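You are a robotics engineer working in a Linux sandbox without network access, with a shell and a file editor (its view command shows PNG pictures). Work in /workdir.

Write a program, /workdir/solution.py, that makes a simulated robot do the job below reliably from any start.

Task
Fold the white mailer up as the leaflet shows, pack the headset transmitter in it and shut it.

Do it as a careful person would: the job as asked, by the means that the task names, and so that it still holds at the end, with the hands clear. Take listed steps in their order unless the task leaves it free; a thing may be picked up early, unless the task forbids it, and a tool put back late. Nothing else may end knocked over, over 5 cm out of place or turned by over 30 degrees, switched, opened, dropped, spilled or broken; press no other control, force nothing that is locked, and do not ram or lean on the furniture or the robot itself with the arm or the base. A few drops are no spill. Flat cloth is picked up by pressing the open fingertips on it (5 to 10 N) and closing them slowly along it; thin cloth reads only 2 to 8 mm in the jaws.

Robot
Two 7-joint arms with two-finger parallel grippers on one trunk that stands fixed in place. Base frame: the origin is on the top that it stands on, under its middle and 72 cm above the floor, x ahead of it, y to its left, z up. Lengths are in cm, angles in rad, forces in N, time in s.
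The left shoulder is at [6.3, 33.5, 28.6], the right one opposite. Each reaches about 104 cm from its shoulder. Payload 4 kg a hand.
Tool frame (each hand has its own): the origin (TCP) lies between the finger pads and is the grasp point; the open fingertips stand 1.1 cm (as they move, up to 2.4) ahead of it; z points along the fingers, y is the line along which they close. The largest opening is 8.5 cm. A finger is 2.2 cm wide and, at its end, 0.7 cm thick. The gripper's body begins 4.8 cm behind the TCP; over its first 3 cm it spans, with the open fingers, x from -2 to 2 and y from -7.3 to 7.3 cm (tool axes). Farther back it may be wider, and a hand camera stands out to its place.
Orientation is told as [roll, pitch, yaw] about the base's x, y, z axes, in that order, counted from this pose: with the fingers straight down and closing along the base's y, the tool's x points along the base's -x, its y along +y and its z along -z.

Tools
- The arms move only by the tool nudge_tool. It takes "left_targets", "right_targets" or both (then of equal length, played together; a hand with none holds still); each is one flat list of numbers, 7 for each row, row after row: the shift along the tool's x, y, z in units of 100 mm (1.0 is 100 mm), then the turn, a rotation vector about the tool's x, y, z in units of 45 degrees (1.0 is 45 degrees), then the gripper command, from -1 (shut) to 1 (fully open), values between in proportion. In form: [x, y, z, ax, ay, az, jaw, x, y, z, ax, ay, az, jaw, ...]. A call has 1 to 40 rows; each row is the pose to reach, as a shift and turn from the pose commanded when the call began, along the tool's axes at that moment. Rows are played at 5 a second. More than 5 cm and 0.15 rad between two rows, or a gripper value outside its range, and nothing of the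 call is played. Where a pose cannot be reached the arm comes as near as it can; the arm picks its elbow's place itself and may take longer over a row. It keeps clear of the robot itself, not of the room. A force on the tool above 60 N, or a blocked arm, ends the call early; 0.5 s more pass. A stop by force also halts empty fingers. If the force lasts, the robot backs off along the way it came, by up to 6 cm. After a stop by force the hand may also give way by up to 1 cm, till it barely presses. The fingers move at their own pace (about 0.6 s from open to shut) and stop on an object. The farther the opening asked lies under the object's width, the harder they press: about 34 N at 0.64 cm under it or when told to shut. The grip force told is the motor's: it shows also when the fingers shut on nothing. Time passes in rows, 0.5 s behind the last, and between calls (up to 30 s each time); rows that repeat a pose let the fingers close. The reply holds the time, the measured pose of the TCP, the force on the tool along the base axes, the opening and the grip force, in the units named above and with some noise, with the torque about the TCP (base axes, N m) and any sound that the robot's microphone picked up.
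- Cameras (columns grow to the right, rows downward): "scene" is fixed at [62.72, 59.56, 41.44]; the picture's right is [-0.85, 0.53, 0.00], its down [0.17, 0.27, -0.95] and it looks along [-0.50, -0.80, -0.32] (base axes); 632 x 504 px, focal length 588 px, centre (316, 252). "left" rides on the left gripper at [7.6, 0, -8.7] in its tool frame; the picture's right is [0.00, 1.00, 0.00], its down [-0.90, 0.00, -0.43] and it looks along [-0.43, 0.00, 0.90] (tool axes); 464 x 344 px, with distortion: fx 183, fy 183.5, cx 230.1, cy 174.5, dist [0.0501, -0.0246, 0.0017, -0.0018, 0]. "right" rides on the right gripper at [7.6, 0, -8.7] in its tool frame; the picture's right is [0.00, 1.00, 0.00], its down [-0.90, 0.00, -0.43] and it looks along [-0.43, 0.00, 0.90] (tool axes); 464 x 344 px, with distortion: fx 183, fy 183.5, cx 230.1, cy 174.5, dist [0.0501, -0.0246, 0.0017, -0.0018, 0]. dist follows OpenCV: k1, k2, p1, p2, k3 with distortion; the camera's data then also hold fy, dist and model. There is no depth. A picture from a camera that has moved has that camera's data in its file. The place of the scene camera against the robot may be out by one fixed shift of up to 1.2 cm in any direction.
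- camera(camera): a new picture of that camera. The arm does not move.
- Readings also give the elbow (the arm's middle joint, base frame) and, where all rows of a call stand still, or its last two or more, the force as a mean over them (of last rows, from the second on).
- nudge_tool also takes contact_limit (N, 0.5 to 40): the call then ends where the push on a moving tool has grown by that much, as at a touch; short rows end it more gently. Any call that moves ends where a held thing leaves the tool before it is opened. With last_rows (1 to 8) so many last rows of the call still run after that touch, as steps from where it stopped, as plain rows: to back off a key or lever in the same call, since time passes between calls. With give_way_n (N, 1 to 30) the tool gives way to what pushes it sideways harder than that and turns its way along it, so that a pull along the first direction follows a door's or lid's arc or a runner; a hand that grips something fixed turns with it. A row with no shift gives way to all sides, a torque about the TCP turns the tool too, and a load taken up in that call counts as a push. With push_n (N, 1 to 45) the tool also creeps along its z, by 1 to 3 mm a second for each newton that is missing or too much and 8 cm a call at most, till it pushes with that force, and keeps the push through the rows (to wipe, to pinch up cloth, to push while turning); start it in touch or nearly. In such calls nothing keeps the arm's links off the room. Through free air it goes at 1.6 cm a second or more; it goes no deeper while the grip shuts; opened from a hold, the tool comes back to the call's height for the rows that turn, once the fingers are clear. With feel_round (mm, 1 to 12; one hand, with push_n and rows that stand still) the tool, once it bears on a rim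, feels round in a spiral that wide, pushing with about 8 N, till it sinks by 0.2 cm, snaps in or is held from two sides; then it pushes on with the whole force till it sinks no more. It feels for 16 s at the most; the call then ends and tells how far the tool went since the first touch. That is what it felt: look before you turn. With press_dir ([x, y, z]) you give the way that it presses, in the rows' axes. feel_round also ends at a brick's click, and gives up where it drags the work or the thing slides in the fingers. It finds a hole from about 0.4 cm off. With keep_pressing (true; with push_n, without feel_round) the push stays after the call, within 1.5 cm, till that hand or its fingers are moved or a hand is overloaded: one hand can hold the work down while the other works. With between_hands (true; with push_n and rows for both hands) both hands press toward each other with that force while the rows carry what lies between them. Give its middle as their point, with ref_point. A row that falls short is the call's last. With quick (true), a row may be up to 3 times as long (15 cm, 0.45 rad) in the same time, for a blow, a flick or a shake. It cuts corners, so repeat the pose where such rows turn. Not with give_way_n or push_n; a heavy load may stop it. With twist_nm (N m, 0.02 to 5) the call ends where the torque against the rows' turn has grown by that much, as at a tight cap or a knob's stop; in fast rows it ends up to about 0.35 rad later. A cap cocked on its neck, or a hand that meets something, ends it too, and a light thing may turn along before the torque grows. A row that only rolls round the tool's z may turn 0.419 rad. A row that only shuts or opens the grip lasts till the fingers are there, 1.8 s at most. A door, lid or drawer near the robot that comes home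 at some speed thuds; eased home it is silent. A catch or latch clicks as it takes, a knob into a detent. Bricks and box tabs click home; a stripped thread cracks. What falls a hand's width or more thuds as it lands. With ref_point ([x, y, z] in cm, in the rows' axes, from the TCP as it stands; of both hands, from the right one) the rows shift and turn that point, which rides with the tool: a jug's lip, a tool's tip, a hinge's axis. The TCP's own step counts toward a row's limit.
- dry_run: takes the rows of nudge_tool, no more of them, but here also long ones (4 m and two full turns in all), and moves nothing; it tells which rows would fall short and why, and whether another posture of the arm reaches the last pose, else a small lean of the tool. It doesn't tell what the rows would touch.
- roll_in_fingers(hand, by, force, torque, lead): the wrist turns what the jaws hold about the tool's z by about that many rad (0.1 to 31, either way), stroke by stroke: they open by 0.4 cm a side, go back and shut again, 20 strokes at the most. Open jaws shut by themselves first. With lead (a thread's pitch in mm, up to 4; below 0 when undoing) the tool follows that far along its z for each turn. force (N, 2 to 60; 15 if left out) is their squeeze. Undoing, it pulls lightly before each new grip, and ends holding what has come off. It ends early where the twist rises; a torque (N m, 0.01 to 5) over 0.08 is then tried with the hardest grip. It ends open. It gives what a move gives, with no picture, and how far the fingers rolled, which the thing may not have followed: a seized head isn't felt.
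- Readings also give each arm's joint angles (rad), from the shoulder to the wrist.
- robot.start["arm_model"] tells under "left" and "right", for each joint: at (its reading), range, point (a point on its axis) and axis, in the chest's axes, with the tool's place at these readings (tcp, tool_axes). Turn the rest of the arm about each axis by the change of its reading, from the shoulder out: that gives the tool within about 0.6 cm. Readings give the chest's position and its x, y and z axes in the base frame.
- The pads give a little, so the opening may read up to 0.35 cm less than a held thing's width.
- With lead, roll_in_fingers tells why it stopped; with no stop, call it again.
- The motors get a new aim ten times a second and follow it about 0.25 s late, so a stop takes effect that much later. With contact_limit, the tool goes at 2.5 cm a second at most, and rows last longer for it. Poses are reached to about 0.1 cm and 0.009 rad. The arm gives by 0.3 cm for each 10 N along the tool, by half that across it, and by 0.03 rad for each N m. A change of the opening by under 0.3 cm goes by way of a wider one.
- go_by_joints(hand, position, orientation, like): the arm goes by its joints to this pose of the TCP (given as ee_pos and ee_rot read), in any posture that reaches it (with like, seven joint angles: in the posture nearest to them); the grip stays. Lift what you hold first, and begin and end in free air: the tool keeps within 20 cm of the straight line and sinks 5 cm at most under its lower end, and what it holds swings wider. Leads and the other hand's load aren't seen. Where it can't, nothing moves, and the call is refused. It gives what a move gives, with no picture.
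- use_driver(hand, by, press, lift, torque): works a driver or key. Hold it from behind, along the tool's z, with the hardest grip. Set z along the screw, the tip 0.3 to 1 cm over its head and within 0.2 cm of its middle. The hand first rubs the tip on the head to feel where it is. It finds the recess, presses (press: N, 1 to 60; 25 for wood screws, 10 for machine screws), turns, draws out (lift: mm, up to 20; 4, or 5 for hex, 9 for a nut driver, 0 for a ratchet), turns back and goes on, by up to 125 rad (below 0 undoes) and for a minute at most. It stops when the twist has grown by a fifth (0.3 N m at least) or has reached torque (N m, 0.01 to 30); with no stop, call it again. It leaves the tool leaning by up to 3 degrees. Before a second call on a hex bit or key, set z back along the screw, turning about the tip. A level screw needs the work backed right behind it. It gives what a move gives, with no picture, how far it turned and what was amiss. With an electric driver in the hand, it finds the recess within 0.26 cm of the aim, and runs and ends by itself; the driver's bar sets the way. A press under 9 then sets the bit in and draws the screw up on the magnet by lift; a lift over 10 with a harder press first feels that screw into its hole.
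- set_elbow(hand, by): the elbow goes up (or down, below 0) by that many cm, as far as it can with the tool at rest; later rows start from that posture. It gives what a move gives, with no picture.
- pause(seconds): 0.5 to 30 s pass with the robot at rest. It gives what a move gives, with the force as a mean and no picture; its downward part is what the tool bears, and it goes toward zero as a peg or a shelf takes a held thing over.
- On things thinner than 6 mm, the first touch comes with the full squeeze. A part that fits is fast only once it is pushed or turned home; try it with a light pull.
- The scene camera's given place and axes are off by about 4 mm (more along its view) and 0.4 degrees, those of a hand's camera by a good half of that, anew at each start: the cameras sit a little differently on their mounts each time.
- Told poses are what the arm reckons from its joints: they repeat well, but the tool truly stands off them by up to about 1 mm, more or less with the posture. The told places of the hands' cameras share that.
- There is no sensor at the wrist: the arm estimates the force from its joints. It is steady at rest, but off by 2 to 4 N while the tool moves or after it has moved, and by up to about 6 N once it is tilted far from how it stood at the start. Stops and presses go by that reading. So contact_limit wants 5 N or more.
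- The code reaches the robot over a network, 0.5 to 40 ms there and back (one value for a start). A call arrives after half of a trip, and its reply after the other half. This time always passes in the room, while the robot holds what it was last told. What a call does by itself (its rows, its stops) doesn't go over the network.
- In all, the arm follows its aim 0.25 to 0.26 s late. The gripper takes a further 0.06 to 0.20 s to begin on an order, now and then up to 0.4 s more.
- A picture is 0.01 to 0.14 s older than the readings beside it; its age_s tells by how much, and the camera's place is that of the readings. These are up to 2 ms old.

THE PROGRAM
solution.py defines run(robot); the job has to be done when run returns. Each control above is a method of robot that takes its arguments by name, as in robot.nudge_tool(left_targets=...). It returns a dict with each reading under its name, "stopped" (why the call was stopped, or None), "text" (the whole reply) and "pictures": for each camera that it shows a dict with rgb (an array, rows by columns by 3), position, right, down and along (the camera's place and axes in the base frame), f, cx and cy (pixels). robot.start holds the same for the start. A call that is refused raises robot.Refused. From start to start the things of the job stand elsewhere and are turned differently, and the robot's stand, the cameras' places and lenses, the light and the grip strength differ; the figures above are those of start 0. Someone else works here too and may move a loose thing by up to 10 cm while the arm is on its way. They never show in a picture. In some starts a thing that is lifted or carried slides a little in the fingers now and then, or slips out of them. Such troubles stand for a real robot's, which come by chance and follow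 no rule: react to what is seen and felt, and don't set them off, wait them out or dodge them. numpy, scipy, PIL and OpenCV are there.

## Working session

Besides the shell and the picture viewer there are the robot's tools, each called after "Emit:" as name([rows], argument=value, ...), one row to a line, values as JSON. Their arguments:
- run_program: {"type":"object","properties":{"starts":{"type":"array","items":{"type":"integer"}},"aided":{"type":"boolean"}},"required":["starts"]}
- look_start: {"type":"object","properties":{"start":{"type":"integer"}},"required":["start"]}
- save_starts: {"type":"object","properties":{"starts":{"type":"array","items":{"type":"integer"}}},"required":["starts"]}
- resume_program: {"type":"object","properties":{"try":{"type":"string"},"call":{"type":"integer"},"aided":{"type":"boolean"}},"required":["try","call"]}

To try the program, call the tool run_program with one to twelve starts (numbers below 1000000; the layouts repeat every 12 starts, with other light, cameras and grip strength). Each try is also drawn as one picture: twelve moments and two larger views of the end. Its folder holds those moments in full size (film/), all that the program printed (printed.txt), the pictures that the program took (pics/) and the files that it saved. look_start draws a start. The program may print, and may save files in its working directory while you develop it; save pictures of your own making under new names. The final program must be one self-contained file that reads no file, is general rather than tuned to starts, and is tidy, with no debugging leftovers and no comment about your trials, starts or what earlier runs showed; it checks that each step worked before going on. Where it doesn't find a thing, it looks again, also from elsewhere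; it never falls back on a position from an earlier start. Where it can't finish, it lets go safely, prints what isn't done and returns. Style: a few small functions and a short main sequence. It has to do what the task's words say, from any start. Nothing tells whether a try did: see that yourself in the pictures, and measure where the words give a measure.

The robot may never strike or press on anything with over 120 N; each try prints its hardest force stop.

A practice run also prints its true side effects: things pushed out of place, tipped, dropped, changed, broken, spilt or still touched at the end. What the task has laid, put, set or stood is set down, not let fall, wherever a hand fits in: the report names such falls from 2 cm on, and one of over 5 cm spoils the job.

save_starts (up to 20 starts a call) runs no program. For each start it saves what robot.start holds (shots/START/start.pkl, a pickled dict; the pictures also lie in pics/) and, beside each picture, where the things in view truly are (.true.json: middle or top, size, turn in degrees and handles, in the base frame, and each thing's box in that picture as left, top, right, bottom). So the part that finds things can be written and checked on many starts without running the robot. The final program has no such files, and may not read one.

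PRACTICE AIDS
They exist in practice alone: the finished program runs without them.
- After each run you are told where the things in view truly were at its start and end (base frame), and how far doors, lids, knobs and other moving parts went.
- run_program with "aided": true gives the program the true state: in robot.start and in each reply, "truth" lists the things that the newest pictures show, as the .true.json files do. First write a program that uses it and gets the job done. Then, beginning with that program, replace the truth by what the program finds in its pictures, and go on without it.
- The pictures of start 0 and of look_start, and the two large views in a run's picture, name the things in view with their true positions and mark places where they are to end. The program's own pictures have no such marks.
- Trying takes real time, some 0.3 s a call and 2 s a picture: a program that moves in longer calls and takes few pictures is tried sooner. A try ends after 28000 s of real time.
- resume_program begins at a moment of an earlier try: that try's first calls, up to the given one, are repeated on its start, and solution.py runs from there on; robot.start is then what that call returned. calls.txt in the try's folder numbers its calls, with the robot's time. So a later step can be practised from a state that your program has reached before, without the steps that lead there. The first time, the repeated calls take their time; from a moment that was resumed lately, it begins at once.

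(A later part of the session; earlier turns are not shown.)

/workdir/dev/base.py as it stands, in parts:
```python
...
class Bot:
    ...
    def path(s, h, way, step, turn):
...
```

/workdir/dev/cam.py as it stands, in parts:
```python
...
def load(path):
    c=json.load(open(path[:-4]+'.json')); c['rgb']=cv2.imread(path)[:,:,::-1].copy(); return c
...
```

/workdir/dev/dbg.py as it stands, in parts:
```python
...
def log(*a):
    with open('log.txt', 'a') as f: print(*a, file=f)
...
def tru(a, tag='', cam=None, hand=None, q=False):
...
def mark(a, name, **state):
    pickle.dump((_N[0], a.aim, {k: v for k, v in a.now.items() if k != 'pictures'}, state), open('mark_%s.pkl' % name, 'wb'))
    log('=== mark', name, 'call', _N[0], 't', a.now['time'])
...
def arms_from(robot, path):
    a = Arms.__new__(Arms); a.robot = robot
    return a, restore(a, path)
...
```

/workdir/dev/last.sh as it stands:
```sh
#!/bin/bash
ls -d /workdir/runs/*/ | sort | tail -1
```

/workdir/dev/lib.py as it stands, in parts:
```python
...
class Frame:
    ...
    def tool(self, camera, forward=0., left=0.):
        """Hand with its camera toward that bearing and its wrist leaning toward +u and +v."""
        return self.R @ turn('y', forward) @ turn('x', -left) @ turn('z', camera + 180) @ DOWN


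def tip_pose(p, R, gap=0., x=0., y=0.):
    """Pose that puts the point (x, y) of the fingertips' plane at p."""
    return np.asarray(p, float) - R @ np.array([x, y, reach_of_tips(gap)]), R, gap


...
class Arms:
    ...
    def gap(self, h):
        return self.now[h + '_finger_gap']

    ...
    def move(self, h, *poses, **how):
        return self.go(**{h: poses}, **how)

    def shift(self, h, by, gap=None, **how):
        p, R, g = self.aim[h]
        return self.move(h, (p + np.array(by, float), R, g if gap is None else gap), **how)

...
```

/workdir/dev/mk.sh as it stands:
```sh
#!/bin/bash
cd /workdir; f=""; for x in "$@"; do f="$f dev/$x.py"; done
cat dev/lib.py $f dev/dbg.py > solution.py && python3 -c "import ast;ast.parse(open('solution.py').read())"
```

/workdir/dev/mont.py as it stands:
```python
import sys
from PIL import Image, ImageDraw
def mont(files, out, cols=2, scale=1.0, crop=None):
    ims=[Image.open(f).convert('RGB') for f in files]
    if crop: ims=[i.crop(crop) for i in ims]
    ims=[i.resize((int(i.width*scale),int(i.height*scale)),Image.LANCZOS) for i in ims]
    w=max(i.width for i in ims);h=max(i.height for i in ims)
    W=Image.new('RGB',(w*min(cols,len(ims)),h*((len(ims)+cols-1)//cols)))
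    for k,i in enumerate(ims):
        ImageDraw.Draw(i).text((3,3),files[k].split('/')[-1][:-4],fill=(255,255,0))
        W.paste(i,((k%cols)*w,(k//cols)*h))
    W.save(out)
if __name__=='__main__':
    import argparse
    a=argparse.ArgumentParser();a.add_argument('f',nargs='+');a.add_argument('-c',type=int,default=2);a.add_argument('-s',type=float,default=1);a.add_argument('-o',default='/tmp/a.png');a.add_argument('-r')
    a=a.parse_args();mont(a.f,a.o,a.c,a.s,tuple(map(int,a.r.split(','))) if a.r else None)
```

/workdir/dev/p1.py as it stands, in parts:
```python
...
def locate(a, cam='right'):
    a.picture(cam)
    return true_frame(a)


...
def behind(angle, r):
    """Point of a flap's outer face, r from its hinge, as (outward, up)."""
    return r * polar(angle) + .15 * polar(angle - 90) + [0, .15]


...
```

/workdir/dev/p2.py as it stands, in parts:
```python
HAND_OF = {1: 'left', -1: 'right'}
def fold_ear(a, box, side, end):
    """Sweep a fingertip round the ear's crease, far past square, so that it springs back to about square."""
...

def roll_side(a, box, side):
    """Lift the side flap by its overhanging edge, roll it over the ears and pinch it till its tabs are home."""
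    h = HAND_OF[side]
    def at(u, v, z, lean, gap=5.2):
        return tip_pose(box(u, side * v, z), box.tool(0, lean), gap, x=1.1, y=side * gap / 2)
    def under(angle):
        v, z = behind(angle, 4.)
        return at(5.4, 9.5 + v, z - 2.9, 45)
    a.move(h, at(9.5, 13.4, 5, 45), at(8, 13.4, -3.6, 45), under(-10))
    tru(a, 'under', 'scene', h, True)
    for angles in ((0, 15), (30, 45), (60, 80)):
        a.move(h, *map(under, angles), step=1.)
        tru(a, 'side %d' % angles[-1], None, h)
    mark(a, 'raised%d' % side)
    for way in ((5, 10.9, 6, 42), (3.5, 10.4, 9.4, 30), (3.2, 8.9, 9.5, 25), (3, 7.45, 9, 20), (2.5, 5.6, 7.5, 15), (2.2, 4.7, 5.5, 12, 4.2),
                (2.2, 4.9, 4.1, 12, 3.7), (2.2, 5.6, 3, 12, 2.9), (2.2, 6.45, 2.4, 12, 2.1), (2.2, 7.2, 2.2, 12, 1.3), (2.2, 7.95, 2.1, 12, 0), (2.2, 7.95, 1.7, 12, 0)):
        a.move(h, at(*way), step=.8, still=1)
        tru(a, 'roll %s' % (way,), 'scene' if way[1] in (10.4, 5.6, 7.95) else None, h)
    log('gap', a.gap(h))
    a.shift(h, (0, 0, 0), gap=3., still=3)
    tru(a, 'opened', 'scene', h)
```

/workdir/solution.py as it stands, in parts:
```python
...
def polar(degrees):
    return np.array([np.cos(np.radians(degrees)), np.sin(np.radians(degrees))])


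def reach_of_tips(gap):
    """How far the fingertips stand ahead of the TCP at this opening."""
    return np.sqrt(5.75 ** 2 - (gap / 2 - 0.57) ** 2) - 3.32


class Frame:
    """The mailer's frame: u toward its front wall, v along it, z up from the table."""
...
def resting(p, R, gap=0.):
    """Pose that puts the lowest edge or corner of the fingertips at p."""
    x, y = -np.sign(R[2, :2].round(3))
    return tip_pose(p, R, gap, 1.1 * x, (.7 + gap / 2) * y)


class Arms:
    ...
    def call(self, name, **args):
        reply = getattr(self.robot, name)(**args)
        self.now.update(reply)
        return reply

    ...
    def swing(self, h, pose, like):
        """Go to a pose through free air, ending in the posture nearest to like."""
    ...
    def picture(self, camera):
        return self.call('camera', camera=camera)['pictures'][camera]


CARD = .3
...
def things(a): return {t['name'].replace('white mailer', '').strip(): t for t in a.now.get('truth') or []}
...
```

Emit:
resume_program(try="016_start0", call=41, aided=true)

```text
start 0: the program ran to its end; ended at 212 s after 107 calls; force stops 0; side effects: mailer is still touched; mailer left inner is still touched; picture: runs/021_start0/film.png
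truly, at the start (base frame, cm): white mailer middle [21.2, -1.5, 0.2], turned 98.0 degrees; headset transmitter middle [23.2, -35.9, 1.2], turned 133.0 degrees; white mailer inside top [20.9, -1.5, 0.3], turned 98.0 degrees; white mailer left front ear middle [30.3, -10.6, 0.2], turned to -0.0 degrees (shut 90.0, open 0.0); white mailer front wall middle [28.9, -0.4, 0.2], turned to 0.0 degrees (shut 90.0, open 0.0); white mailer left inner wall middle [23.6, -17.9, 0.2], turned to 0.0 degrees (shut 90.0, open 0.0); white mailer right front ear middle [27.4, 9.8, 0.2], turned to -0.0 degrees (shut 90.0, open 0.0); white mailer left wall top middle [23.2, -15.1, 0.2], turned to 0.0 degrees (shut 90.0, open 0.0)
truly, at the end (base frame, cm): white mailer middle [29.2, 10.6, 0.2], turned 93.0 degrees; white mailer inside top [28.8, 10.6, 0.3], turned 93.0 degrees; white mailer left wall top middle [29.7, 2.5, 5.2], turned to 93.3 degrees (shut 90.0, open 0.0); white mailer left front ear middle [32.7, 2.7, 2.6], turned to 89.4 degrees (shut 90.0, open 0.0); white mailer left inner wall middle [29.6, 4.2, 3.1], turned to 55.3 degrees (shut 90.0, open 0.0); white mailer left outer wall middle [29.7, 2.2, 2.7], turned to 88.3 degrees (shut 90.0, open 0.0); white mailer back wall middle [24.0, 10.3, 2.7], turned to 90.2 degrees (shut 90.0, open 0.0); white mailer front wall middle [34.5, 10.9, 2.7], turned to 90.3 degrees (shut 90.0, open 0.0); white mailer right outer wall middle [28.6, 21.5, 0.2], turned to 0.1 degrees (shut 90.0, open 0.0); white mailer right back ear middle [22.6, 20.3, 2.6], turned to -21.0 degrees (shut 90.0, open 0.0); white mailer left lid wing middle [24.5, 1.3, 10.5], turned to 0.4 degrees (shut 90.0, open 0.0); white mailer right front ear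 middle [34.9, 20.9, 2.6], turned to -26.1 degrees (shut 90.0, open 0.0); white mailer right wall top middle [28.5, 24.3, 0.2], turned to -0.7 degrees (shut 90.0, open 0.0); white mailer lid middle [24.0, 10.3, 10.3], turned to -0.2 degrees (shut 90.0, open 0.0); white mailer right lid wing middle [23.5, 19.3, 10.5], turned to -0.3 degrees (shut 90.0, open 0.0); white mailer right inner wall middle [28.3, 27.2, 0.2], turned to 0.7 degrees (shut 90.0, open 0.0)
truly, parts that move: white mailer left front ear turns from 90 (shut) to 0 (open) degrees: -0 at the start, -50.6 to 161.8 on the way, 89.4 at the end; white mailer front wall turns from 90 (shut) to 0 (open) degrees: 0 at the start, 0 to 152.3 on the way, 90.3 at the end; white mailer left inner wall turns from 90 (shut) to 0 (open) degrees: 0 at the start, 0 to 63.2 on the way, 55.3 at the end; white mailer right front ear turns from 90 (shut) to 0 (open) degrees: -0 at the start, -50.6 to 0.4 on the way, -26.1 at the end; white mailer left wall top turns from 90 (shut) to 0 (open) degrees: 0 at the start, 0 to 99.2 on the way, 93.3 at the end; white mailer right inner wall turns from 90 (shut) to 0 (open) degrees: 0 at the start, 0 to 0.9 on the way, 0.7 at the end; white mailer right wall top turns from 90 (shut) to 0 (open) degrees: 0 at the start, -0.8 to 0 on the way, -0.7 at the end; white mailer right outer wall turns from 90 (shut) to 0 (open) degrees: -0 at the start, -0.1 to 0.4 on the way, 0.1 at the end
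```

```bash
cd /workdir; cat $(dev/last.sh)log.txt | cut -c1-190
```

```text
[44] holder r lag[-0.03  0.05  0.78] F[-1. -5. 16.] q[ 0.86  0.82 -0.43  1.82  0.69  0.64  1.41] gap 8.56 | BW=53 FW=1 LLW=1 M=[29.2,10.5,0.2]/91.0/0 T=[23.2,-35.9,1.2]/133.0
[47] under l lag[-0.   -0.01 -0.01] F[ 3. -0.  0.] q[ 0.18  1.11 -0.21  1.4  -0.04  1.31 -0.34] gap 0.0 | FW=2
[48] front 0 l lag[ 0.01 -0.02 -0.06] F[ 0.  1. -4.] | FW=10 M=[29.2,10.5,0.3]/91.0/1
[49] front 40 l lag[0.03 0.03 0.07] F[ 2.  0. -5.] | FW=32 LOW=1 M=[29.1,10.5,0.5]/91.0/4
[50] front 80 l lag[0.19 0.1  0.05] F[ 5.  2. -3.] | FW=69 M=[29.1,10.6,0.4]/92.0/3
[51] front 120 l lag[0.23 0.05 0.15] F[4. 1. 0.] | FW=113 M=[29.1,10.6,0.2]/92.0/0
[52] front 138 l lag[0.16 0.   0.27] F[ 2. -1.  2.] | FW=132 LOW=0 M=[29.0,10.6,0.2]/92.0/0
[53] front 146 l lag[0.23 0.02 0.44] F[4. 1. 7.] | FW=136 LFE=-3 RFE=-3
[54] front 156 l lag[0.36 0.03 0.73] F[ 4.  2. 13.] | FW=142 LFE=-13 RFE=-13
[55] front 165 l lag[ 0.35 -0.02  1.03] F[ 5.  3. 22.] | FW=147 LFE=-26 RFE=-26
[57] held l lag[0.18 0.01 0.76] F[ 3.  1. 16.] | FW=152 LFE=-51 RFE=-51
[59] released l lag[0.01 0.03 0.04] F[-2. -0.  0.] | FW=90 LFE=-26 RFE=-26
=== mark front call 61 t 96.7
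[65] holder l lag[-0.07  0.    0.83] F[ 1. -0. 26.] q[-0.44  0.69 -0.35  2.38 -0.27  0.41  0.32] gap 0.0 | M=[29.1,10.6,0.2]/92.0/0
[68] behind r lag[0.01 0.01 0.05] F[-2. -1.  1.] q[ 1.42  0.66 -0.51  1.66  0.73  1.11  0.92] gap 0.0 | RIW=1
[69] back (52, 18, 22) r lag[-0.07  0.01  0.  ] F[-3. -0. -0.] | BW=54
[70] back (64, 18, 26) r lag[ 0.02 -0.03 -0.04] F[-2. -2.  2.] | BW=64 lid=1
[71] back (74, 13, 34) r lag[-0.01  0.02 -0.06] F[-2. -1. -0.] | BW=73 RWT=-1 lid=2
[73] back (84, 9, 40) r lag[-0.04  0.01  0.04] F[-3. -2. -0.] | BW=83 M=[29.1,10.6,0.3]/92.0/0 RWT=0
[74] back (88, 3.9, 40) r lag[-0.05 -0.02 -0.02] F[-4. -2.  2.] | BW=88 M=[29.1,10.6,0.2]/92.0/0 RWT=-1 lid=0
[75] back (110, 3.9, 35) r lag[-0.13  0.02  0.02] F[-4. -2.  1.] | BW=108
[76] back (130, 3.9, 30) r lag[-0.13  0.06  0.07] F[-6. -2.  2.] | BW=128
[77] back (138, 3.9, 28) r lag[-0.16  0.03  0.18] F[-5. -4.  3.] | BW=134
[78] back (146, 3.9, 26) r lag[-0.25  0.04  0.42] F[-8. -6.  8.] | BW=138 LBE=-2 RBE=-2
[79] back (156, 3.9, 25) r lag[-0.43  0.07  0.79] F[-10.  -6.  14.] | BW=141 LBE=-7 M=[29.2,10.6,0.2]/92.0/0 RBE=-7
[80] back (165, 3.9, 24) r lag[-0.51  0.08  1.19] F[-14. -10.  21.] | BW=144 LBE=-13 RBE=-13
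[82] held r lag[-0.12  0.08  0.67] F[-6. -4. 13.] | BW=153 LBE=-48 RBE=-48 lid=-1
[84] released r lag[ 0.   -0.    0.03] F[0. 1. 0.] q[ 1.2   0.52 -0.59  1.5   0.57  1.29  1.25] gap 0.0 | BW=90 LBE=-21 RBE=-21
=== mark back call 84 t 130.8
[88] holder l lag[-0.03  0.04  0.91] F[ 2.  2. 26.] q[-0.6   1.04 -0.73  2.39 -0.56  0.15  0.52] gap 0.0 | 
[93] at ear r lag[-0.   -0.01  0.  ] F[-3. -2. -2.] q[ 0.08  0.93 -0.54  2.15 -0.58  0.52 -0.05] gap 0.0 | LBE=-22 lid=0
[94] ear 20 r lag[-0.04 -0.    0.06] F[-6. -1. -1.] | BW=96 LBE=26 LLW=0
[95] ear 60 r lag[0.01 0.03 0.  ] F[-3. -1. -2.] | BW=93 LBE=59 M=[29.4,10.6,0.2]/93.0/0
[96] ear 100 r lag[-0.02  0.05 -0.06] F[-0. -1. -1.] | BW=90 LBE=99
[97] ear 135 r lag[-0.04  0.   -0.08] F[ 0. -1. -0.] | BW=85 LBE=139
[98] ear 150 r lag[ 0.01  0.01 -0.01] F[ 1. -1. -1.] | BW=82 LBE=153
[99] ear 162 r lag[ 0.04  0.   -0.02] F[ 0. -2. -0.] | LBE=164
[102] released r lag[ 0.01 -0.02  0.01] F[-1.  0. -2.] | LBE=95
[105] at ear r lag[ 0.04  0.02 -0.01] F[ 0.  1. -1.] q[ 0.49  0.72 -0.2   1.84 -0.12  0.57 -0.51] gap 0.0 | M=[29.3,10.6,0.2]/93.0/0
[106] ear 20 r lag[-0.01  0.04 -0.02] F[-1. -1. -2.] | LFE=25
[107] ear 60 r lag[0.05 0.01 0.  ] F[ 1. -2.  0.] | LFE=63
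[108] ear 100 r lag[0.02 0.04 0.03] F[-0. -3. -0.] | FW=89 LFE=100
[109] ear 135 r lag[0.06 0.   0.04] F[-1. -2.  0.] | LFE=135
[110] ear 150 r lag[-0.03  0.05  0.06] F[-2. -2.  1.] | FW=87 LFE=150
[111] ear 162 r lag[ 0.04 -0.02  0.03] F[-2. -2. -1.] | FW=84 LFE=162
[114] released r lag[-0.05 -0.01 -0.03] F[ 0. -0.  1.] | LFE=94 M=[29.3,10.6,0.2]/94.0/0
=== mark ears call 115 t 178.6
[119] wiped r lag[ 0.06  0.05 -0.02] F[-1.  0.  1.] | BW=93
[120] off r lag[0.05 0.01 0.06] F[-0.  0. -1.] | BW=90
[123] wiped r lag[0.3  0.13 0.36] F[ 2. -0.  6.] | FW=93 LFE=97
[124] off r lag[ 0.01 -0.    0.06] F[ 1. -2. -1.] | FW=90 LFE=94
=== mark square call 124 t 187.1
[126] under r lag[-0.02  0.06  0.06] F[2. 1. 1.] q[ 0.41  1.21 -0.21  1.22 -0.15  1.43 -0.42] gap 5.24 | 
[127] side 15 r lag[0.04 0.   0.01] F[ 3.  1. -5.] | LOW=13 M=[29.3,10.6,0.2]/93.0/0
[128] side 45 r lag[ 0.05 -0.04  0.02] F[ 2. -2. -3.] | LOW=40
[129] side 80 r lag[ 0.05 -0.04  0.08] F[ 1. -2. -1.] | LOW=81
=== mark raised-1 call 129 t 193.2
[130] roll (5, 10.9, 6, 42) r lag[0.07 0.03 0.01] F[-1. -0.  0.] | LIW=2 LWT=3
[132] roll (3.5, 10.4, 9.4, 30) r lag[0.01 0.03 0.02] F[-0.  1.  0.] | LIW=4 LOW=82 LWT=5
[133] roll (3.2, 8.9, 9.5, 25) r lag[ 0.03 -0.02  0.05] F[ 1. -3. -0.] | LOW=90
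[134] roll (3, 7.45, 9, 20) r lag[ 0.01 -0.04  0.06] F[ 2. -2.  0.] | LIW=12 LOW=91 LWT=14
[136] roll (2.5, 5.6, 7.5, 15) r lag[ 0.06 -0.01  0.11] F[ 1. -2.  3.] | LWT=42 M=[29.2,10.6,0.2]/93.0/0
[137] roll (2.2, 4.7, 5.5, 12, 4.2) r lag[ 0.03 -0.01  0.03] F[-0. -2.  2.] | LIW=10 LWT=79
[138] roll (2.2, 4.9, 4.1, 12, 3.7) r lag[-0.    0.04  0.08] F[ 1. -1.  2.] | LWT=99
[140] roll (2.2, 5.6, 3, 12, 2.9) r lag[0.03 0.11 0.11] F[2. 1. 4.] | LBE=94 LIW=34 LOW=90
[141] roll (2.2, 6.45, 2.4, 12, 2.1) r lag[0.04 0.1  0.1 ] F[1. 1. 3.] | LFE=93 LIW=55 LOW=91
[142] roll (2.2, 7.2, 2.2, 12, 1.3) r lag[-0.02  0.24  0.27] F[-1.  3.  5.] | LBE=89 LFE=89 LIW=62 LOW=89 LWT=97
[144] roll (2.2, 7.95, 2.1, 12, 0) r lag[-0.02  0.33  0.4 ] F[-0.  5.  8.] | LIW=63
[146] roll (2.2, 7.95, 1.7, 12, 0) r lag[-0.02  0.32  0.8 ] F[-2.  3. 17.] | LWT=96 M=[29.2,10.6,0.1]/93.0/0
gap 1.88
[148] opened r lag[-0.    0.34  0.82] F[0. 0. 0.] | LIW=55 LOW=88 LWT=93 M=[29.2,10.6,0.2]/93.0/0
=== mark rolled call 148 t 211.7
```

```bash
cd /workdir; ls runs/021_start0/pics | grep png | tail -8; python3 dev/mont.py $(ls runs/021_start0/pics/*scene.png | tail -6) -c 3 -s 2.2 -r 200,270,400,440
```

```text
144_scene.png
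147_scene.png
153_scene.png
157_scene.png
161_scene.png
165_scene.png
167_scene.png
169_scene.png
```

View /tmp/a.png

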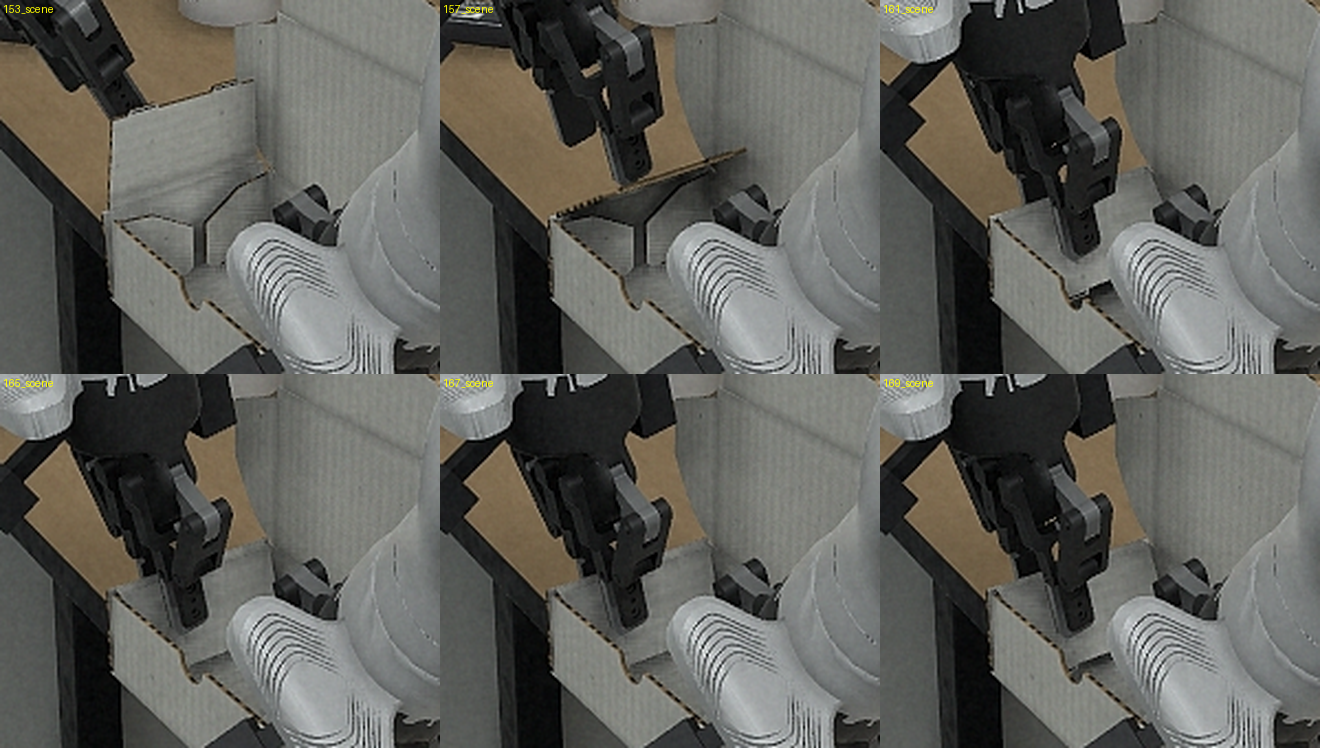

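```bash
cd /workdir
python3 - <<'E'
s=open('dev/p2.py').read()
i=s.index("def roll_side")
s=s[:i]+'''def roll_pose(box, side, u, v, z, lean, gap=5.2):
    return tip_pose(box(u, side * v, z), box.tool(0, lean), gap, x=1.1, y=side * gap / 2)


def raise_side(a, box, side):
    """Lift the side flap by its overhanging edge."""
    h = HAND_OF[side]
    at = lambda *w: roll_pose(box, side, *w)
    def under(angle):
        v, z = behind(angle, 4.)
        return at(5.4, 9.5 + v, z - 2.9, 45)
    a.move(h, at(9.5, 13.4, 5, 45), at(8, 13.4, -3.6, 45), under(-10))
    tru(a, 'under', 'scene', h, True)
    for angles in ((0, 15), (30, 45), (60, 80)):
        a.move(h, *map(under, angles), step=1.)
        tru(a, 'side %d' % angles[-1], None, h)


def roll_side(a, box, side):
    """Roll the flap over the ears and pinch it till its tabs are home."""
    h = HAND_OF[side]
    at = lambda *w: roll_pose(box, side, *w)
    for way in ((5, 10.9, 6, 42), (3.5, 10.4, 9.4, 30), (3.2, 8.9, 9.5, 25), (3, 7.45, 9, 20), (2.5, 5.5, 7.6, 15), (2.2, 4.5, 5.5, 10, 4.4),
                (2.2, 4.45, 3.9, 8, 4.1), (2.2, 5., 2.4, 6, 3.5), (2.2, 5.7, 1.75, 6, 2.8), (2.2, 6.4, 1.8, 6, 2.1), (2.2, 7.1, 1.95, 6, 1.35), (2.2, 7.95, 2.1, 6, 0), (2.2, 7.95, 2.4, 6, 0), (2.2, 7.95, 1.9, 6, 0), (2.2, 7.95, 1.5, 6, 0)):
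        a.move(h, at(*way), step=.8, still=1)
        tru(a, 'roll %s gap %s' % (way, a.gap(h)), 'scene' if way[1] in (5.7, 7.95) else None, h)
    a.shift(h, (0, 0, 0), gap=3., still=3)
    tru(a, 'opened', 'scene', h)
    a.move(h, at(2.2, 7.95 - 1.5, 1.9, 6, 3.))
    a.move(h, at(2.2, 7.95, 1.9, 6, 0), still=2)
    tru(a, 'holding gap %s' % a.gap(h), 'scene', h)
'''
open('dev/p2.py','w').write(s)
E
cat > dev/x2.py <<'E'

def run(robot):
    a, _ = arms_from(robot, '/workdir/runs/021_start0/mark_raised-1.pkl')
    box = locate(a, 'scene')
    log(box.x, box.y, box.yaw)
    roll_side(a, box, -1)
    mark(a, 'rolled')
    if a.gap('right') > 1.3:
        return
    a.shift('left', (0, 2, 3))
    a.shift('left', (0, 10, 10))
    a.move('left', tip_pose(box(-3, 18, 14), box.tool(0, 35, 28)))
    tru(a, 'left hand', 'left', 'left', True)
    box = locate(a, 'scene')
    fold_ear(a, box, 1, -1)
    fold_ear(a, box, 1, 1)
    mark(a, 'ears2')
    raise_side(a, box, 1)
    roll_side(a, box, 1)
    mark(a, 'rolled2')
E
dev/mk.sh p1 p2 x2
```

```text
(no output)
```

Emit:
resume_program(try="021_start0", call=129, aided=true)

```text
start 0: the program ran to its end; ended at 286 s after 85 calls; force stops 0; side effects: mailer right side is still touched; mailer right inner is still touched; mailer left side is still touched; mailer left inner is still touched; picture: runs/022_start0/film.png
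truly, at the start (base frame, cm): white mailer middle [21.2, -1.5, 0.2], turned 98.0 degrees; headset transmitter middle [23.2, -35.9, 1.2], turned 133.0 degrees; white mailer inside top [20.9, -1.5, 0.3], turned 98.0 degrees; white mailer left front ear middle [30.3, -10.6, 0.2], turned to -0.0 degrees (shut 90.0, open 0.0); white mailer front wall middle [28.9, -0.4, 0.2], turned to 0.0 degrees (shut 90.0, open 0.0); white mailer left inner wall middle [23.6, -17.9, 0.2], turned to 0.0 degrees (shut 90.0, open 0.0); white mailer right front ear middle [27.4, 9.8, 0.2], turned to -0.0 degrees (shut 90.0, open 0.0); white mailer left wall top middle [23.2, -15.1, 0.2], turned to 0.0 degrees (shut 90.0, open 0.0)
truly, at the end (base frame, cm): white mailer middle [29.2, 10.6, 0.2], turned 93.0 degrees; headset transmitter middle [23.2, -35.9, 1.2], turned 133.0 degrees; white mailer inside top [28.8, 10.6, 0.3], turned 93.0 degrees; white mailer right wall top middle [28.8, 18.6, 5.4], turned to 77.3 degrees (shut 90.0, open 0.0); white mailer left wall top middle [29.7, 2.7, 5.4], turned to 70.0 degrees (shut 90.0, open 0.0); white mailer right inner wall middle [28.8, 18.3, 2.9], turned to 103.1 degrees (shut 90.0, open 0.0); white mailer left inner wall middle [29.7, 3.0, 3.0], turned to 110.1 degrees (shut 90.0, open 0.0); white mailer right outer wall middle [28.8, 19.0, 2.8], turned to 89.9 degrees (shut 90.0, open 0.0); white mailer left outer wall middle [29.7, 2.3, 2.8], turned to 90.0 degrees (shut 90.0, open 0.0); white mailer left front ear middle [32.7, 2.8, 2.6], turned to 89.5 degrees (shut 90.0, open 0.0); white mailer right front ear middle [31.8, 18.8, 2.6], turned to 89.5 degrees (shut 90.0, open 0.0); white mailer right back ear middle [25.8,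 18.5, 2.6], turned to 89.5 degrees (shut 90.0, open 0.0); white mailer front wall middle [34.5, 10.9, 2.7], turned to 89.7 degrees (shut 90.0, open 0.0); white mailer right lid wing middle [23.4, 19.3, 10.5], turned to -0.7 degrees (shut 90.0, open 0.0); white mailer left lid wing middle [24.4, 1.3, 10.5], turned to 0.3 degrees (shut 90.0, open 0.0); white mailer back wall middle [24.0, 10.3, 2.8], turned to 89.5 degrees (shut 90.0, open 0.0)
truly, parts that move: white mailer left front ear turns from 90 (shut) to 0 (open) degrees: -0 at the start, -50.6 to 161.8 on the way, 89.5 at the end; white mailer front wall turns from 90 (shut) to 0 (open) degrees: 0 at the start, 0 to 152.3 on the way, 89.7 at the end; white mailer left inner wall turns from 90 (shut) to 0 (open) degrees: 0 at the start, 0 to 110.2 on the way, 110.1 at the end; white mailer right front ear turns from 90 (shut) to 0 (open) degrees: -0 at the start, -50.6 to 165.5 on the way, 89.5 at the end; white mailer left wall top turns from 90 (shut) to 0 (open) degrees: 0 at the start, 0 to 99.2 on the way, 70 at the end; white mailer back wall turns from 90 (shut) to 0 (open) degrees: 58 at the start, 52.9 to 153.4 on the way, 89.5 at the end; white mailer lid turns from 90 (shut) to 0 (open) degrees: 0.8 at the start, -0.6 to 2.1 on the way, -0.2 at the end; white mailer left outer wall turns from 90 (shut) to 0 (open) degrees: 0 at the start, 0 to 90.6 on the way, 90 at the end
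```

```bash
cd /workdir; cat $(dev/last.sh)log.txt | cut -c1-190
```

```text
29.28 10.6 3.361358635375435
[131] roll (5, 10.9, 6, 42) gap 5.24 r lag[ 0.02 -0.01  0.01] F[-1.  0. -0.] | BW=90 FW=90 LBE=95 LFE=94 LIW=2 LOW=80 LWT=3 M=[29.3,10.6,0.2]/93.0/0 RBE=-21 RFE=-26 RWT=-1 T=[23.2,-35.9,1.2]
[132] roll (3.5, 10.4, 9.4, 30) gap 5.24 r lag[ 0.03 -0.02 -0.  ] F[-0.  1. -1.] | LFE=93 LIW=4 LOW=82 LWT=5 M=[29.2,10.6,0.2]/93.0/0
[133] roll (3.2, 8.9, 9.5, 25) gap 5.24 r lag[0.03 0.05 0.03] F[ 1. -3.  0.] | LOW=90
[134] roll (3, 7.45, 9, 20) gap 5.24 r lag[ 0.05 -0.07  0.07] F[ 2. -2.  0.] | LIW=12 LOW=91 LWT=14
[135] roll (2.5, 5.5, 7.6, 15) gap 5.28 r lag[-0.01  0.    0.07] F[-0. -2.  3.] | LWT=41
[136] roll (2.2, 4.5, 5.5, 10, 4.4) gap 4.4 r lag[0.05 0.01 0.08] F[-1. -1.  2.] | LIW=10 LWT=78
[137] roll (2.2, 4.45, 3.9, 8, 4.1) gap 4.08 r lag[0.02 0.04 0.06] F[-0. -2.  2.] | LIW=11 LWT=99
[138] roll (2.2, 5.0, 2.4, 6, 3.5) gap 3.52 r lag[0.04 0.04 0.16] F[-0.  0.  3.] | LFE=94 LIW=34
[140] roll (2.2, 5.7, 1.75, 6, 2.8) gap 2.84 r lag[0.03 0.01 0.13] F[0. 2. 1.] | LBE=94 LFE=93 LIW=50
[141] roll (2.2, 6.4, 1.8, 6, 2.1) gap 2.2 r lag[0.01 0.03 0.11] F[ 2. -1.  2.] | LBE=89 LFE=89 LIW=60 LOW=89 LWT=98
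[142] roll (2.2, 7.1, 1.95, 6, 1.35) gap 1.64 r lag[-0.01  0.04  0.1 ] F[-0.  3.  1.] | LIW=89 LWT=79
[144] roll (2.2, 7.95, 2.1, 6, 0) gap 0.92 r lag[ 0.01 -0.05  0.11] F[-2. -0.  4.] | LBE=90 LFE=90 LIW=110 LOW=90 LWT=70
[146] roll (2.2, 7.95, 2.4, 6, 0) gap 0.92 r lag[ 0.01 -0.05 -0.18] F[-1. -0. -5.] | 
[148] roll (2.2, 7.95, 1.9, 6, 0) gap 0.92 r lag[ 0.02 -0.04  0.31] F[-3. -4.  6.] | 
[150] roll (2.2, 7.95, 1.5, 6, 0) gap 0.92 r lag[ 0.02 -0.04  0.71] F[-3. -5. 14.] | M=[29.2,10.6,0.1]/93.0/0
[152] opened r lag[ 0.02 -0.05  0.72] F[-0. -1. -0.] | LIW=109 M=[29.2,10.6,0.2]/93.0/0
[155] holding gap 0.92 r lag[-0.05 -0.06 -0.03] F[-1. -2.  1.] | LIW=110
=== mark rolled call 155 t 217.7
[159] left hand l lag[-0.02  0.05 -0.02] F[-1. -0.  1.] q[-0.67  0.58 -0.46  2.07 -0.18  1.2   0.09] gap 0.0 | M=[29.3,10.7,0.2]/93.0/0 RIW=1
[162] at ear l lag[-0.05 -0.07 -0.06] F[-0.  2. -0.] q[-0.53  0.89 -0.44  2.34 -0.19  0.6   0.11] gap 0.0 | M=[29.2,10.7,0.2]/93.0/0 RLW=-1
[163] ear 20 l lag[-0.01 -0.01 -0.05] F[-1.  1.  0.] | M=[29.3,10.6,0.2]/93.0/0 RBE=29
[164] ear 60 l lag[ 0.03 -0.   -0.03] F[-2.  2.  0.] | M=[29.3,10.7,0.2]/93.0/0 RBE=62
[165] ear 100 l lag[-0.02  0.03 -0.02] F[-0.  2.  0.] | M=[29.2,10.6,0.2]/93.0/0 RBE=97
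[166] ear 135 l lag[-0.04 -0.05 -0.02] F[0. 2. 1.] | RBE=136
[167] ear 150 l lag[-0.03 -0.02 -0.04] F[1. 1. 1.] | RBE=152
[168] ear 162 l lag[-0.04  0.03 -0.07] F[0. 1. 0.] | RBE=164
[171] released l lag[-0.02 -0.02 -0.06] F[1. 0. 1.] | M=[29.2,10.7,0.2]/93.0/0 RBE=94
[174] at ear l lag[ 0.02 -0.01 -0.08] F[-1. -0.  0.] q[-0.15  0.62 -0.35  2.17  0.03  0.44 -0.24] gap 0.0 | 
[175] ear 20 l lag[-0.06  0.01 -0.06] F[2. 0. 0.] | M=[29.2,10.7,0.2]/94.0/0 RFE=20
[176] ear 60 l lag[ 0.04  0.03 -0.05] F[ 1.  1. -1.] | M=[29.2,10.6,0.2]/94.0/0 RFE=60
[177] ear 100 l lag[-0.02 -0.    0.01] F[-1.  1.  0.] | M=[29.3,10.6,0.2]/93.0/0 RFE=102
[178] ear 135 l lag[-0.07 -0.04 -0.01] F[-1.  1. -1.] | M=[29.3,10.7,0.2]/93.0/0 RFE=138
[179] ear 150 l lag[-0.05 -0.01 -0.  ] F[-2.  1. -0.] | M=[29.3,10.6,0.2]/93.0/0 RFE=154
[180] ear 162 l lag[-0.05  0.02 -0.01] F[-2.  2. -0.] | M=[29.3,10.7,0.2]/93.0/0 RFE=165
[183] released l lag[-0.07  0.    0.  ] F[-1. -0.  1.] | M=[29.2,10.7,0.2]/93.0/0 RFE=96
=== mark ears2 call 184 t 255.0
[186] under l lag[ 0.02  0.02 -0.03] F[1. 0. 1.] q[-0.1   1.1  -0.31  1.62  0.13  1.23 -0.31] gap 5.24 | M=[29.3,10.7,0.2]/93.0/0
[187] side 15 l lag[-0.01 -0.01 -0.03] F[ 1.  1. -3.] | LWT=71 M=[29.2,10.7,0.3]/93.0/1 ROW=8
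[188] side 45 l lag[-0.04  0.02 -0.08] F[ 0.  3. -2.] | LIW=109 M=[29.1,10.6,0.5]/94.0/2 ROW=30
[189] side 80 l lag[0.01 0.04 0.  ] F[ 1.  3. -1.] | M=[29.1,10.5,0.3]/94.0/1 ROW=72
[190] roll (5, 10.9, 6, 42) gap 5.24 l lag[-0.06  0.05  0.01] F[-0.  0. -1.] | LIW=110 LWT=70 M=[29.2,10.6,0.3]/93.0/1 RIW=2 ROW=80 RWT=3
[191] roll (3.5, 10.4, 9.4, 30) gap 5.24 l lag[-0.01  0.    0.01] F[ 1.  0. -0.] | M=[29.2,10.7,0.2]/94.0/1 RIW=4 ROW=82 RWT=5
[192] roll (3.2, 8.9, 9.5, 25) gap 5.24 l lag[-0.04  0.03 -0.03] F[0. 1. 0.] | M=[29.2,10.6,0.2]/93.0/0 ROW=91
[193] roll (3, 7.45, 9, 20) gap 5.24 l lag[-0.01  0.02  0.02] F[1. 2. 0.] | M=[29.2,10.6,0.2]/94.0/0 RIW=12 RWT=14
[194] roll (2.5, 5.5, 7.6, 15) gap 5.28 l lag[-0.06  0.05  0.06] F[-1.  2.  1.] | RWT=42
[195] roll (2.2, 4.5, 5.5, 10, 4.4) gap 4.36 l lag[-0.06  0.02  0.05] F[0. 2. 2.] | RIW=10 RWT=78
[196] roll (2.2, 4.45, 3.9, 8, 4.1) gap 4.08 l lag[-0.07 -0.04  0.04] F[-1.  0.  2.] | M=[29.2,10.7,0.2]/93.0/0 RIW=12 RWT=99
[197] roll (2.2, 5.0, 2.4, 6, 3.5) gap 3.52 l lag[-0.04 -0.05  0.09] F[-1. -0.  3.] | RFE=95 RIW=35
[199] roll (2.2, 5.7, 1.75, 6, 2.8) gap 2.6 l lag[-0.04  0.05  0.18] F[0. 2. 4.] | M=[29.2,10.6,0.2]/93.0/0 RIW=53
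[200] roll (2.2, 6.4, 1.8, 6, 2.1) gap 2.24 l lag[-0.05  0.04  0.07] F[ 0. -2.  0.] | M=[29.2,10.7,0.2]/93.0/0 RBE=91 RFE=91 RIW=69 ROW=89 RWT=90
[201] roll (2.2, 7.1, 1.95, 6, 1.35) gap 1.8 l lag[ 0.   -0.06  0.04] F[-1. -2.  1.] | RBE=89 RFE=89 RIW=81 RWT=84
[203] roll (2.2, 7.95, 2.1, 6, 0) gap 0.92 l lag[-0.    0.05  0.01] F[ 0.  0. -1.] | M=[29.2,10.6,0.2]/93.0/0 RBE=90 RFE=90 RIW=109 ROW=90 RWT=71
[205] roll (2.2, 7.95, 2.4, 6, 0) gap 0.92 l lag[-0.03  0.06 -0.04] F[ 1.  0. -3.] | M=[29.2,10.7,0.4]/93.0/1 RIW=110 RWT=70
[207] roll (2.2, 7.95, 1.9, 6, 0) gap 0.92 l lag[-0.04 -0.02  0.15] F[0. 1. 3.] | M=[29.2,10.6,0.2]/93.0/0 RIW=109 RWT=71
[209] roll (2.2, 7.95, 1.5, 6, 0) gap 0.92 l lag[-0.04 -0.01  0.55] F[-1.  1. 14.] | 
[211] opened l lag[-0.04  0.01  0.55] F[-1. -1. -1.] | M=[29.2,10.7,0.2]/93.0/0 RIW=103 RWT=76
[214] holding gap 0.92 l lag[-0.04  0.06  0.02] F[-1.  1.  0.] | M=[29.2,10.6,0.2]/93.0/0 RWT=77
=== mark rolled2 call 214 t 286.0
```

```bash
cd /workdir
python3 - <<'E'
import pickle
s=pickle.load(open('/workdir/shots/0/start.pkl','rb'))
print([j['range'] for j in s['arm_model']['right']['joints']] if 'joints' in s['arm_model']['right'] else s['arm_model']['right'])
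E
cat > dev/p3.py <<'E'


SHOULDER = np.array([6.3, -33.5, 28.6])
RIM = 5.38


def seat_tabs(a, box, side):
    h, R = HAND_OF[side], box.tool(0, 6)
    a.shift(h, (0, 0, 0), gap=2.6, still=2)
    a.shift(h, (0, 0, 5.5))
    a.move(h, resting(box(1, side * 7.75, 6.6), R), still=2)
    tru(a, 'over', None, h)
    for z in (5.4, 5.1, 4.8, 4.5):
        a.move(h, resting(box(1, side * 7.75, z), R), step=.4, still=1)
        tru(a, 'seat %s' % z, None, h)
    a.move(h, resting(box(1, side * 7.75, 7), R))
    tru(a, 'seated', 'scene', h)


def grip_wall(a, box, side, u=1., lean=6):
    h, R = HAND_OF[side], box.tool(0, lean)
    a.move(h, tip_pose(box(u, side * 7.95, 7.5), R, 4.), still=1)
    a.move(h, tip_pose(box(u, side * 7.95, 2.8), R, 4.))
    a.move(h, tip_pose(box(u, side * 7.95, 2.8), R, 0.), still=4)
    tru(a, 'wall gap %s' % a.gap(h), None, h, True)


def let_go(a, h, gap=3.5, by=6.):
    p, R, g = a.aim[h]
    p = p + R[:, 2] * (reach_of_tips(g) - reach_of_tips(gap))
    a.move(h, (p, R, gap), still=2)
    a.move(h, (p - by * R[:, 2], R, gap))


def fold_wing(a, box, side):
    h, other = HAND_OF[side], HAND_OF[-side]
    R = box.tool(90 * side, 0, -20 * side)
    def lid(z, gap):
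        return tip_pose(box(-5.25, -side * (1.5 + .36 * (z - 14.3)), z), R, gap)
    a.move(other, tip_pose(box(4, -side * 9, 22), box.tool(45 * side, 0, -15 * side), 4.), lid(22, 4.))
    a.move(other, lid(14.3, 4.))
    a.move(other, lid(14.3, 0.), still=4)
    a.shift(other, (0, 0, -.3))
    tru(a, 'lid gap %s' % a.gap(other), 'scene', other, True)
    R = box.tool(0, 30, 20 * side)
    def place(u, v, z=11.5):
        return tip_pose(box(u, side * v, z), R)
    def at(angle):
        out, inward = np.interp(angle, (50, 100), (3.4, 3.)) * polar(angle) + 1.15 * polar(angle - 90)
        return place(inward - 5.25, 7.1 + out)
    a.move(h, place(0, 15, 13), place(-8.5, 14.5), place(-8.5, 10.5))
    tru(a, 'at wing', 'scene', h, True)
    for angles in ((0, 20), (40, 60), (80, 100), (120, 135), (150,), (160,)):
        a.move(h, *map(at, angles), step=1.2)
        tru(a, 'wing %d' % angles[-1], None, h)
    a.picture('scene'); a.picture(other)
    a.call('pause', seconds=4)
    a.move(h, at(140), at(110), at(80), at(55), step=1.5)
    a.move(h, place(0, 14, 13))
    tru(a, 'released', other, h)
    let_go(a, other, 3.5, 8.)
    a.move(other, tip_pose(box(4, -side * 9, 22), box.tool(45 * side, 0, -15 * side), 4.), tip_pose(box(4, -side * 13, 15), box.tool(0, 15, -10 * side), 4.))
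    tru(a, 'free', 'scene', other)


def hold_rim(a, box):
    grip_wall(a, box, 1, 2., 15)
    let_go(a, 'left', 3., 5.)
    R = box.tool(0, 25, 30)
    a.move('left', tip_pose(box(2, 8.6, 7.5), R, x=1.1), still=1)
    a.move('left', tip_pose(box(2, 8.5, RIM - .9), R, x=1.1), step=.5, still=1)
    tru(a, 'rim', 'scene', 'left', True)


def lid_point(lid, tuck, r):
    """Point of the tuck's middle plane, r from its crease, as (u, z)."""
    return np.array([-5.25, 5.2]) + 10 * polar(90 - lid) + r * polar(90 - lid - tuck)


def crease_tuck(a, box):
    def at(lid, tuck, r=1.6, gap=0.):
        u, z = lid_point(lid, tuck, r)
        return tip_pose(box(u, -1.5 - .18 * (r - 1.6), z), box.tool(90, lid + tuck, -10), gap)
    a.move('right', tip_pose(box(4, -9, 22), box.tool(45, 0, -10), 4.), at(0, 0, 6.5, 4.), at(0, 0, gap=4.))
    a.move('right', at(0, 0), still=4)
    tru(a, 'tuck gap %s' % a.gap('right'), 'scene', 'right', True)
    for k in (1, 2, 3, 4):
        a.move('right', at(-12.5 * (k - .5), 27.5 * (k - .5)), at(-12.5 * k, 27.5 * k), step=1.5)
        tru(a, 'bend', None, 'right')
    a.picture('scene')
    a.call('pause', seconds=3)
    a.move('right', at(-40, 90), at(-28, 63), step=1.5)
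    let_go(a, 'right', 3.5, 6.)
    tru(a, 'creased', 'scene', 'right', True)


def posture(pose):
    """Joint angles near those of the right arm when it reaches this pose with its elbow up."""
    p, R, _ = pose
    x, y, _ = p - 31 * R[:, 2] - SHOULDER
    azimuth = np.arctan2(y, x)
    return [azimuth, .4, 0, 2, 0, .9, (np.arctan2(R[1, 0], R[0, 0]) - azimuth + np.pi) % (2 * np.pi) - np.pi]


def grasps(x, y, yaw):
    for camera, lean in ((180, 15), (0, 15), (0, 25), (0, 35), (0, 45), (0, 52)):
        for way in (yaw, yaw + 180):
            thing = Frame(x, y, way)
            pose = tip_pose(thing(1, 0, 1.3), thing.tool(camera, lean), 8.)
            if np.linalg.norm(pose[0] - 31 * pose[1][:, 2] - SHOULDER) > 26 and abs(posture(pose)[6]) < 2.5:
                yield thing, camera, lean


def find_transmitter(a):
    a.picture('scene')
    t = things(a)['headset transmitter']
    return t['centre'][0], t['centre'][1], t['yaw']


def pack(a, box):
    for _ in range(3):
        thing, camera, lean = next(grasps(*find_transmitter(a)))
        log('grasp', thing.x, thing.y, thing.yaw, camera, lean)
        def at(frame, z, gap):
            return tip_pose(frame(1, 0, 1.3 + z), frame.tool(camera, lean), gap)
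        a.swing('right', at(thing, 9, 8.), posture(at(thing, 9, 8.)))
        a.picture('right')
        a.move('right', at(thing, 0, 8.))
        a.move('right', at(thing, 0, 4.8)[:2] + (3.5,), still=4)
        tru(a, 'gripped %s' % a.gap('right'), 'scene', 'right', True)
        a.shift('right', (0, 0, 10), carrying=True)
        goal = Frame(*box(.8, 0, 0)[:2], box.yaw - 90) if camera else Frame(24, -14, 0)
        floor = CARD if camera else 0.
        over = at(Frame(*box(3, 0, 0)[:2], goal.yaw), 12, 4.8) if camera else at(goal, 10, 4.8)
        a.swing('right', over[:2] + (3.5,), posture(over))
        tru(a, 'over', 'scene', 'right', True)
        if camera:
            a.move('right', at(goal, 6.5, 4.8)[:2] + (3.5,), carrying=True)
            tru(a, 'entry', 'scene', 'right')
        a.move('right', at(goal, floor + 1, 4.8)[:2] + (3.5,), step=1.5, carrying=True)
        a.move('right', at(goal, floor - .05, 4.8)[:2] + (3.5,), step=.5, still=1, carrying=True)
        tru(a, 'down', 'scene', 'right')
        a.move('right', at(goal, floor - .05, 5.4 if camera else 8.), still=3)
        a.shift('right', (0, 0, 6))
        a.shift('right', (3, 0, 7))
        tru(a, 'left it', 'right', 'right')
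        if camera:
            return


def shut(a, box):
    R = box.tool(90, 17, -15)
    def front(u, z):
        return tip_pose(box(u, -3, z), R, 5.3, x=-1.1, y=2.65)
    def rear(u, z):
        return tip_pose(box(u, -3, z), R, 8., x=-1.1, y=-4.)
    def on_tuck(lid, tuck):
        return front(*lid_point(lid, tuck, 3.3) + .15 * polar(180 - lid - tuck))
    a.move('right', front(0, 22), front(-10.5, 22), front(-10.5, 17.2))
    tru(a, 'behind', 'scene', 'right', True)
    for way in ((-15, 62), (0, 62), (15, 62), (30, 64), (40, 70), (48, 86), (52, 100), (56, 109), (62, 109), (68, 106)):
        a.move('right', on_tuck(*way), step=1.2, still=1)
        tru(a, 'shut %s' % (way,), 'scene' if way[0] in (0, 40, 56, 68) else None, 'right')
    for way in ((-.6, 7.1), (-.4, 6.2), (-.3, 5.4), (-.3, 4.8)):
        a.move('right', rear(*way), step=.6, still=1)
        tru(a, 'press %s' % (way,), None, 'right')
    a.picture('scene')
    a.call('pause', seconds=8)
    a.move('right', rear(-.3, 6.5), step=.5)
    a.move('right', rear(-.3, 16))
    tru(a, 'off', 'scene', 'right')
    a.shift('left', (0, 0, 3))
    a.shift('left', (4, 8, 8))
    a.call('pause', seconds=10)
    tru(a, 'end', 'scene', 'left')
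    a.picture('right')
E
cat > dev/x3.py <<'E'

def run(robot):
    a, _ = arms_from(robot, '/workdir/runs/022_start0/mark_rolled2.pkl')
    box = locate(a, 'scene')
    log(box.x, box.y, box.yaw)
    seat_tabs(a, box, 1)
    grip_wall(a, box, 1)
    seat_tabs(a, box, -1)
    grip_wall(a, box, -1)
    let_go(a, 'left')
    a.shift('left', (3, 5, 6))
    box = Frame(32 - 5.6, 5, 0)
    a.move('right', tip_pose(box(1, -7.95, 2.9), box.tool(0, 6)), tip_pose(box(1, -7.95, 2.8), box.tool(0, 6)), step=1.5, carrying=True)
    let_go(a, 'right')
    a.shift('right', (3, -4, 6))
    tru(a, 'moved', 'scene')
    mark(a, 'moved')
    fold_wing(a, box, 1)
    fold_wing(a, box, -1)
    mark(a, 'wings')
    hold_rim(a, box)
    crease_tuck(a, box)
    mark(a, 'tuck')
    a.shift('right', (8, -12, 0))
    pack(a, box)
    mark(a, 'packed')
    shut(a, box)
    mark(a, 'shut')
E
dev/mk.sh p1 p2 p3 x3; python3 - <<'E'
import sys; sys.path.insert(0,'/workdir')
from solution import *
b=Frame(0,0,0)
print(b.tool(90,17,-15).round(2))
print([(t.yaw,c,l) for t,c,l in grasps(23.2,-35.9,133)], [(t.yaw,c,l) for t,c,l in grasps(24,-14,0)])
E
```

```text
{'at': [0.50876, 0.4407, 1.06029, 1.7099, -0.40771, 1.2343, -2.49198], 'range': [[-3.05433, 3.05433], [-2.19911, 2.19911], [-3.05433, 3.05433], [0.03491, 2.53073], [-3.05433, 3.05433], [-2.04204, 2.04204], [-3.05433, 3.05433]], 'point': [[6.0, -33.0, -12.83], [6.26, -33.47, 0.0], [14.41, -29.66, 19.03], [22.54, -24.77, 37.82], [38.49, -36.14, 30.67], [46.46, -42.17, 27.16], [46.47, -42.11, 10.41]], 'axis': [[0.0, 0.0, 1.0], [-0.4871, 0.8734, 0.0], [-0.3726, -0.2078, -0.9044], [0.4513, 0.8111, -0.3722], [-0.7514, 0.5703, 0.3317], [0.6051, 0.7961, 0.002], [0.0001, -0.0025, 1.0]], 'slides': [False, False, False, False, False, False, False], 'tcp': [46.46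, -42.07, -3.79], 'tool_axes': [[-1.0, 0.0003, 0.0001], [0.0003, 1.0, 0.0025], [-0.0001, 0.0025, -1.0]]}
[[ 0.08  0.96 -0.28]
 [ 0.97 -0.    0.26]
 [ 0.25 -0.29 -0.92]]
[(313, 0, 25), (313, 0, 35), (313, 0, 45), (313, 0, 52)] [(0, 0, 15), (0, 0, 25), (0, 0, 35), (0, 0, 45), (0, 0, 52)]
```

```bash
cd /workdir; sed -i 's/else Frame(24, -14, 0)/else Frame(24, -14, -20)/' dev/p3.py; dev/mk.sh p1 p2 p3 x3
```

```text
(no output)
```

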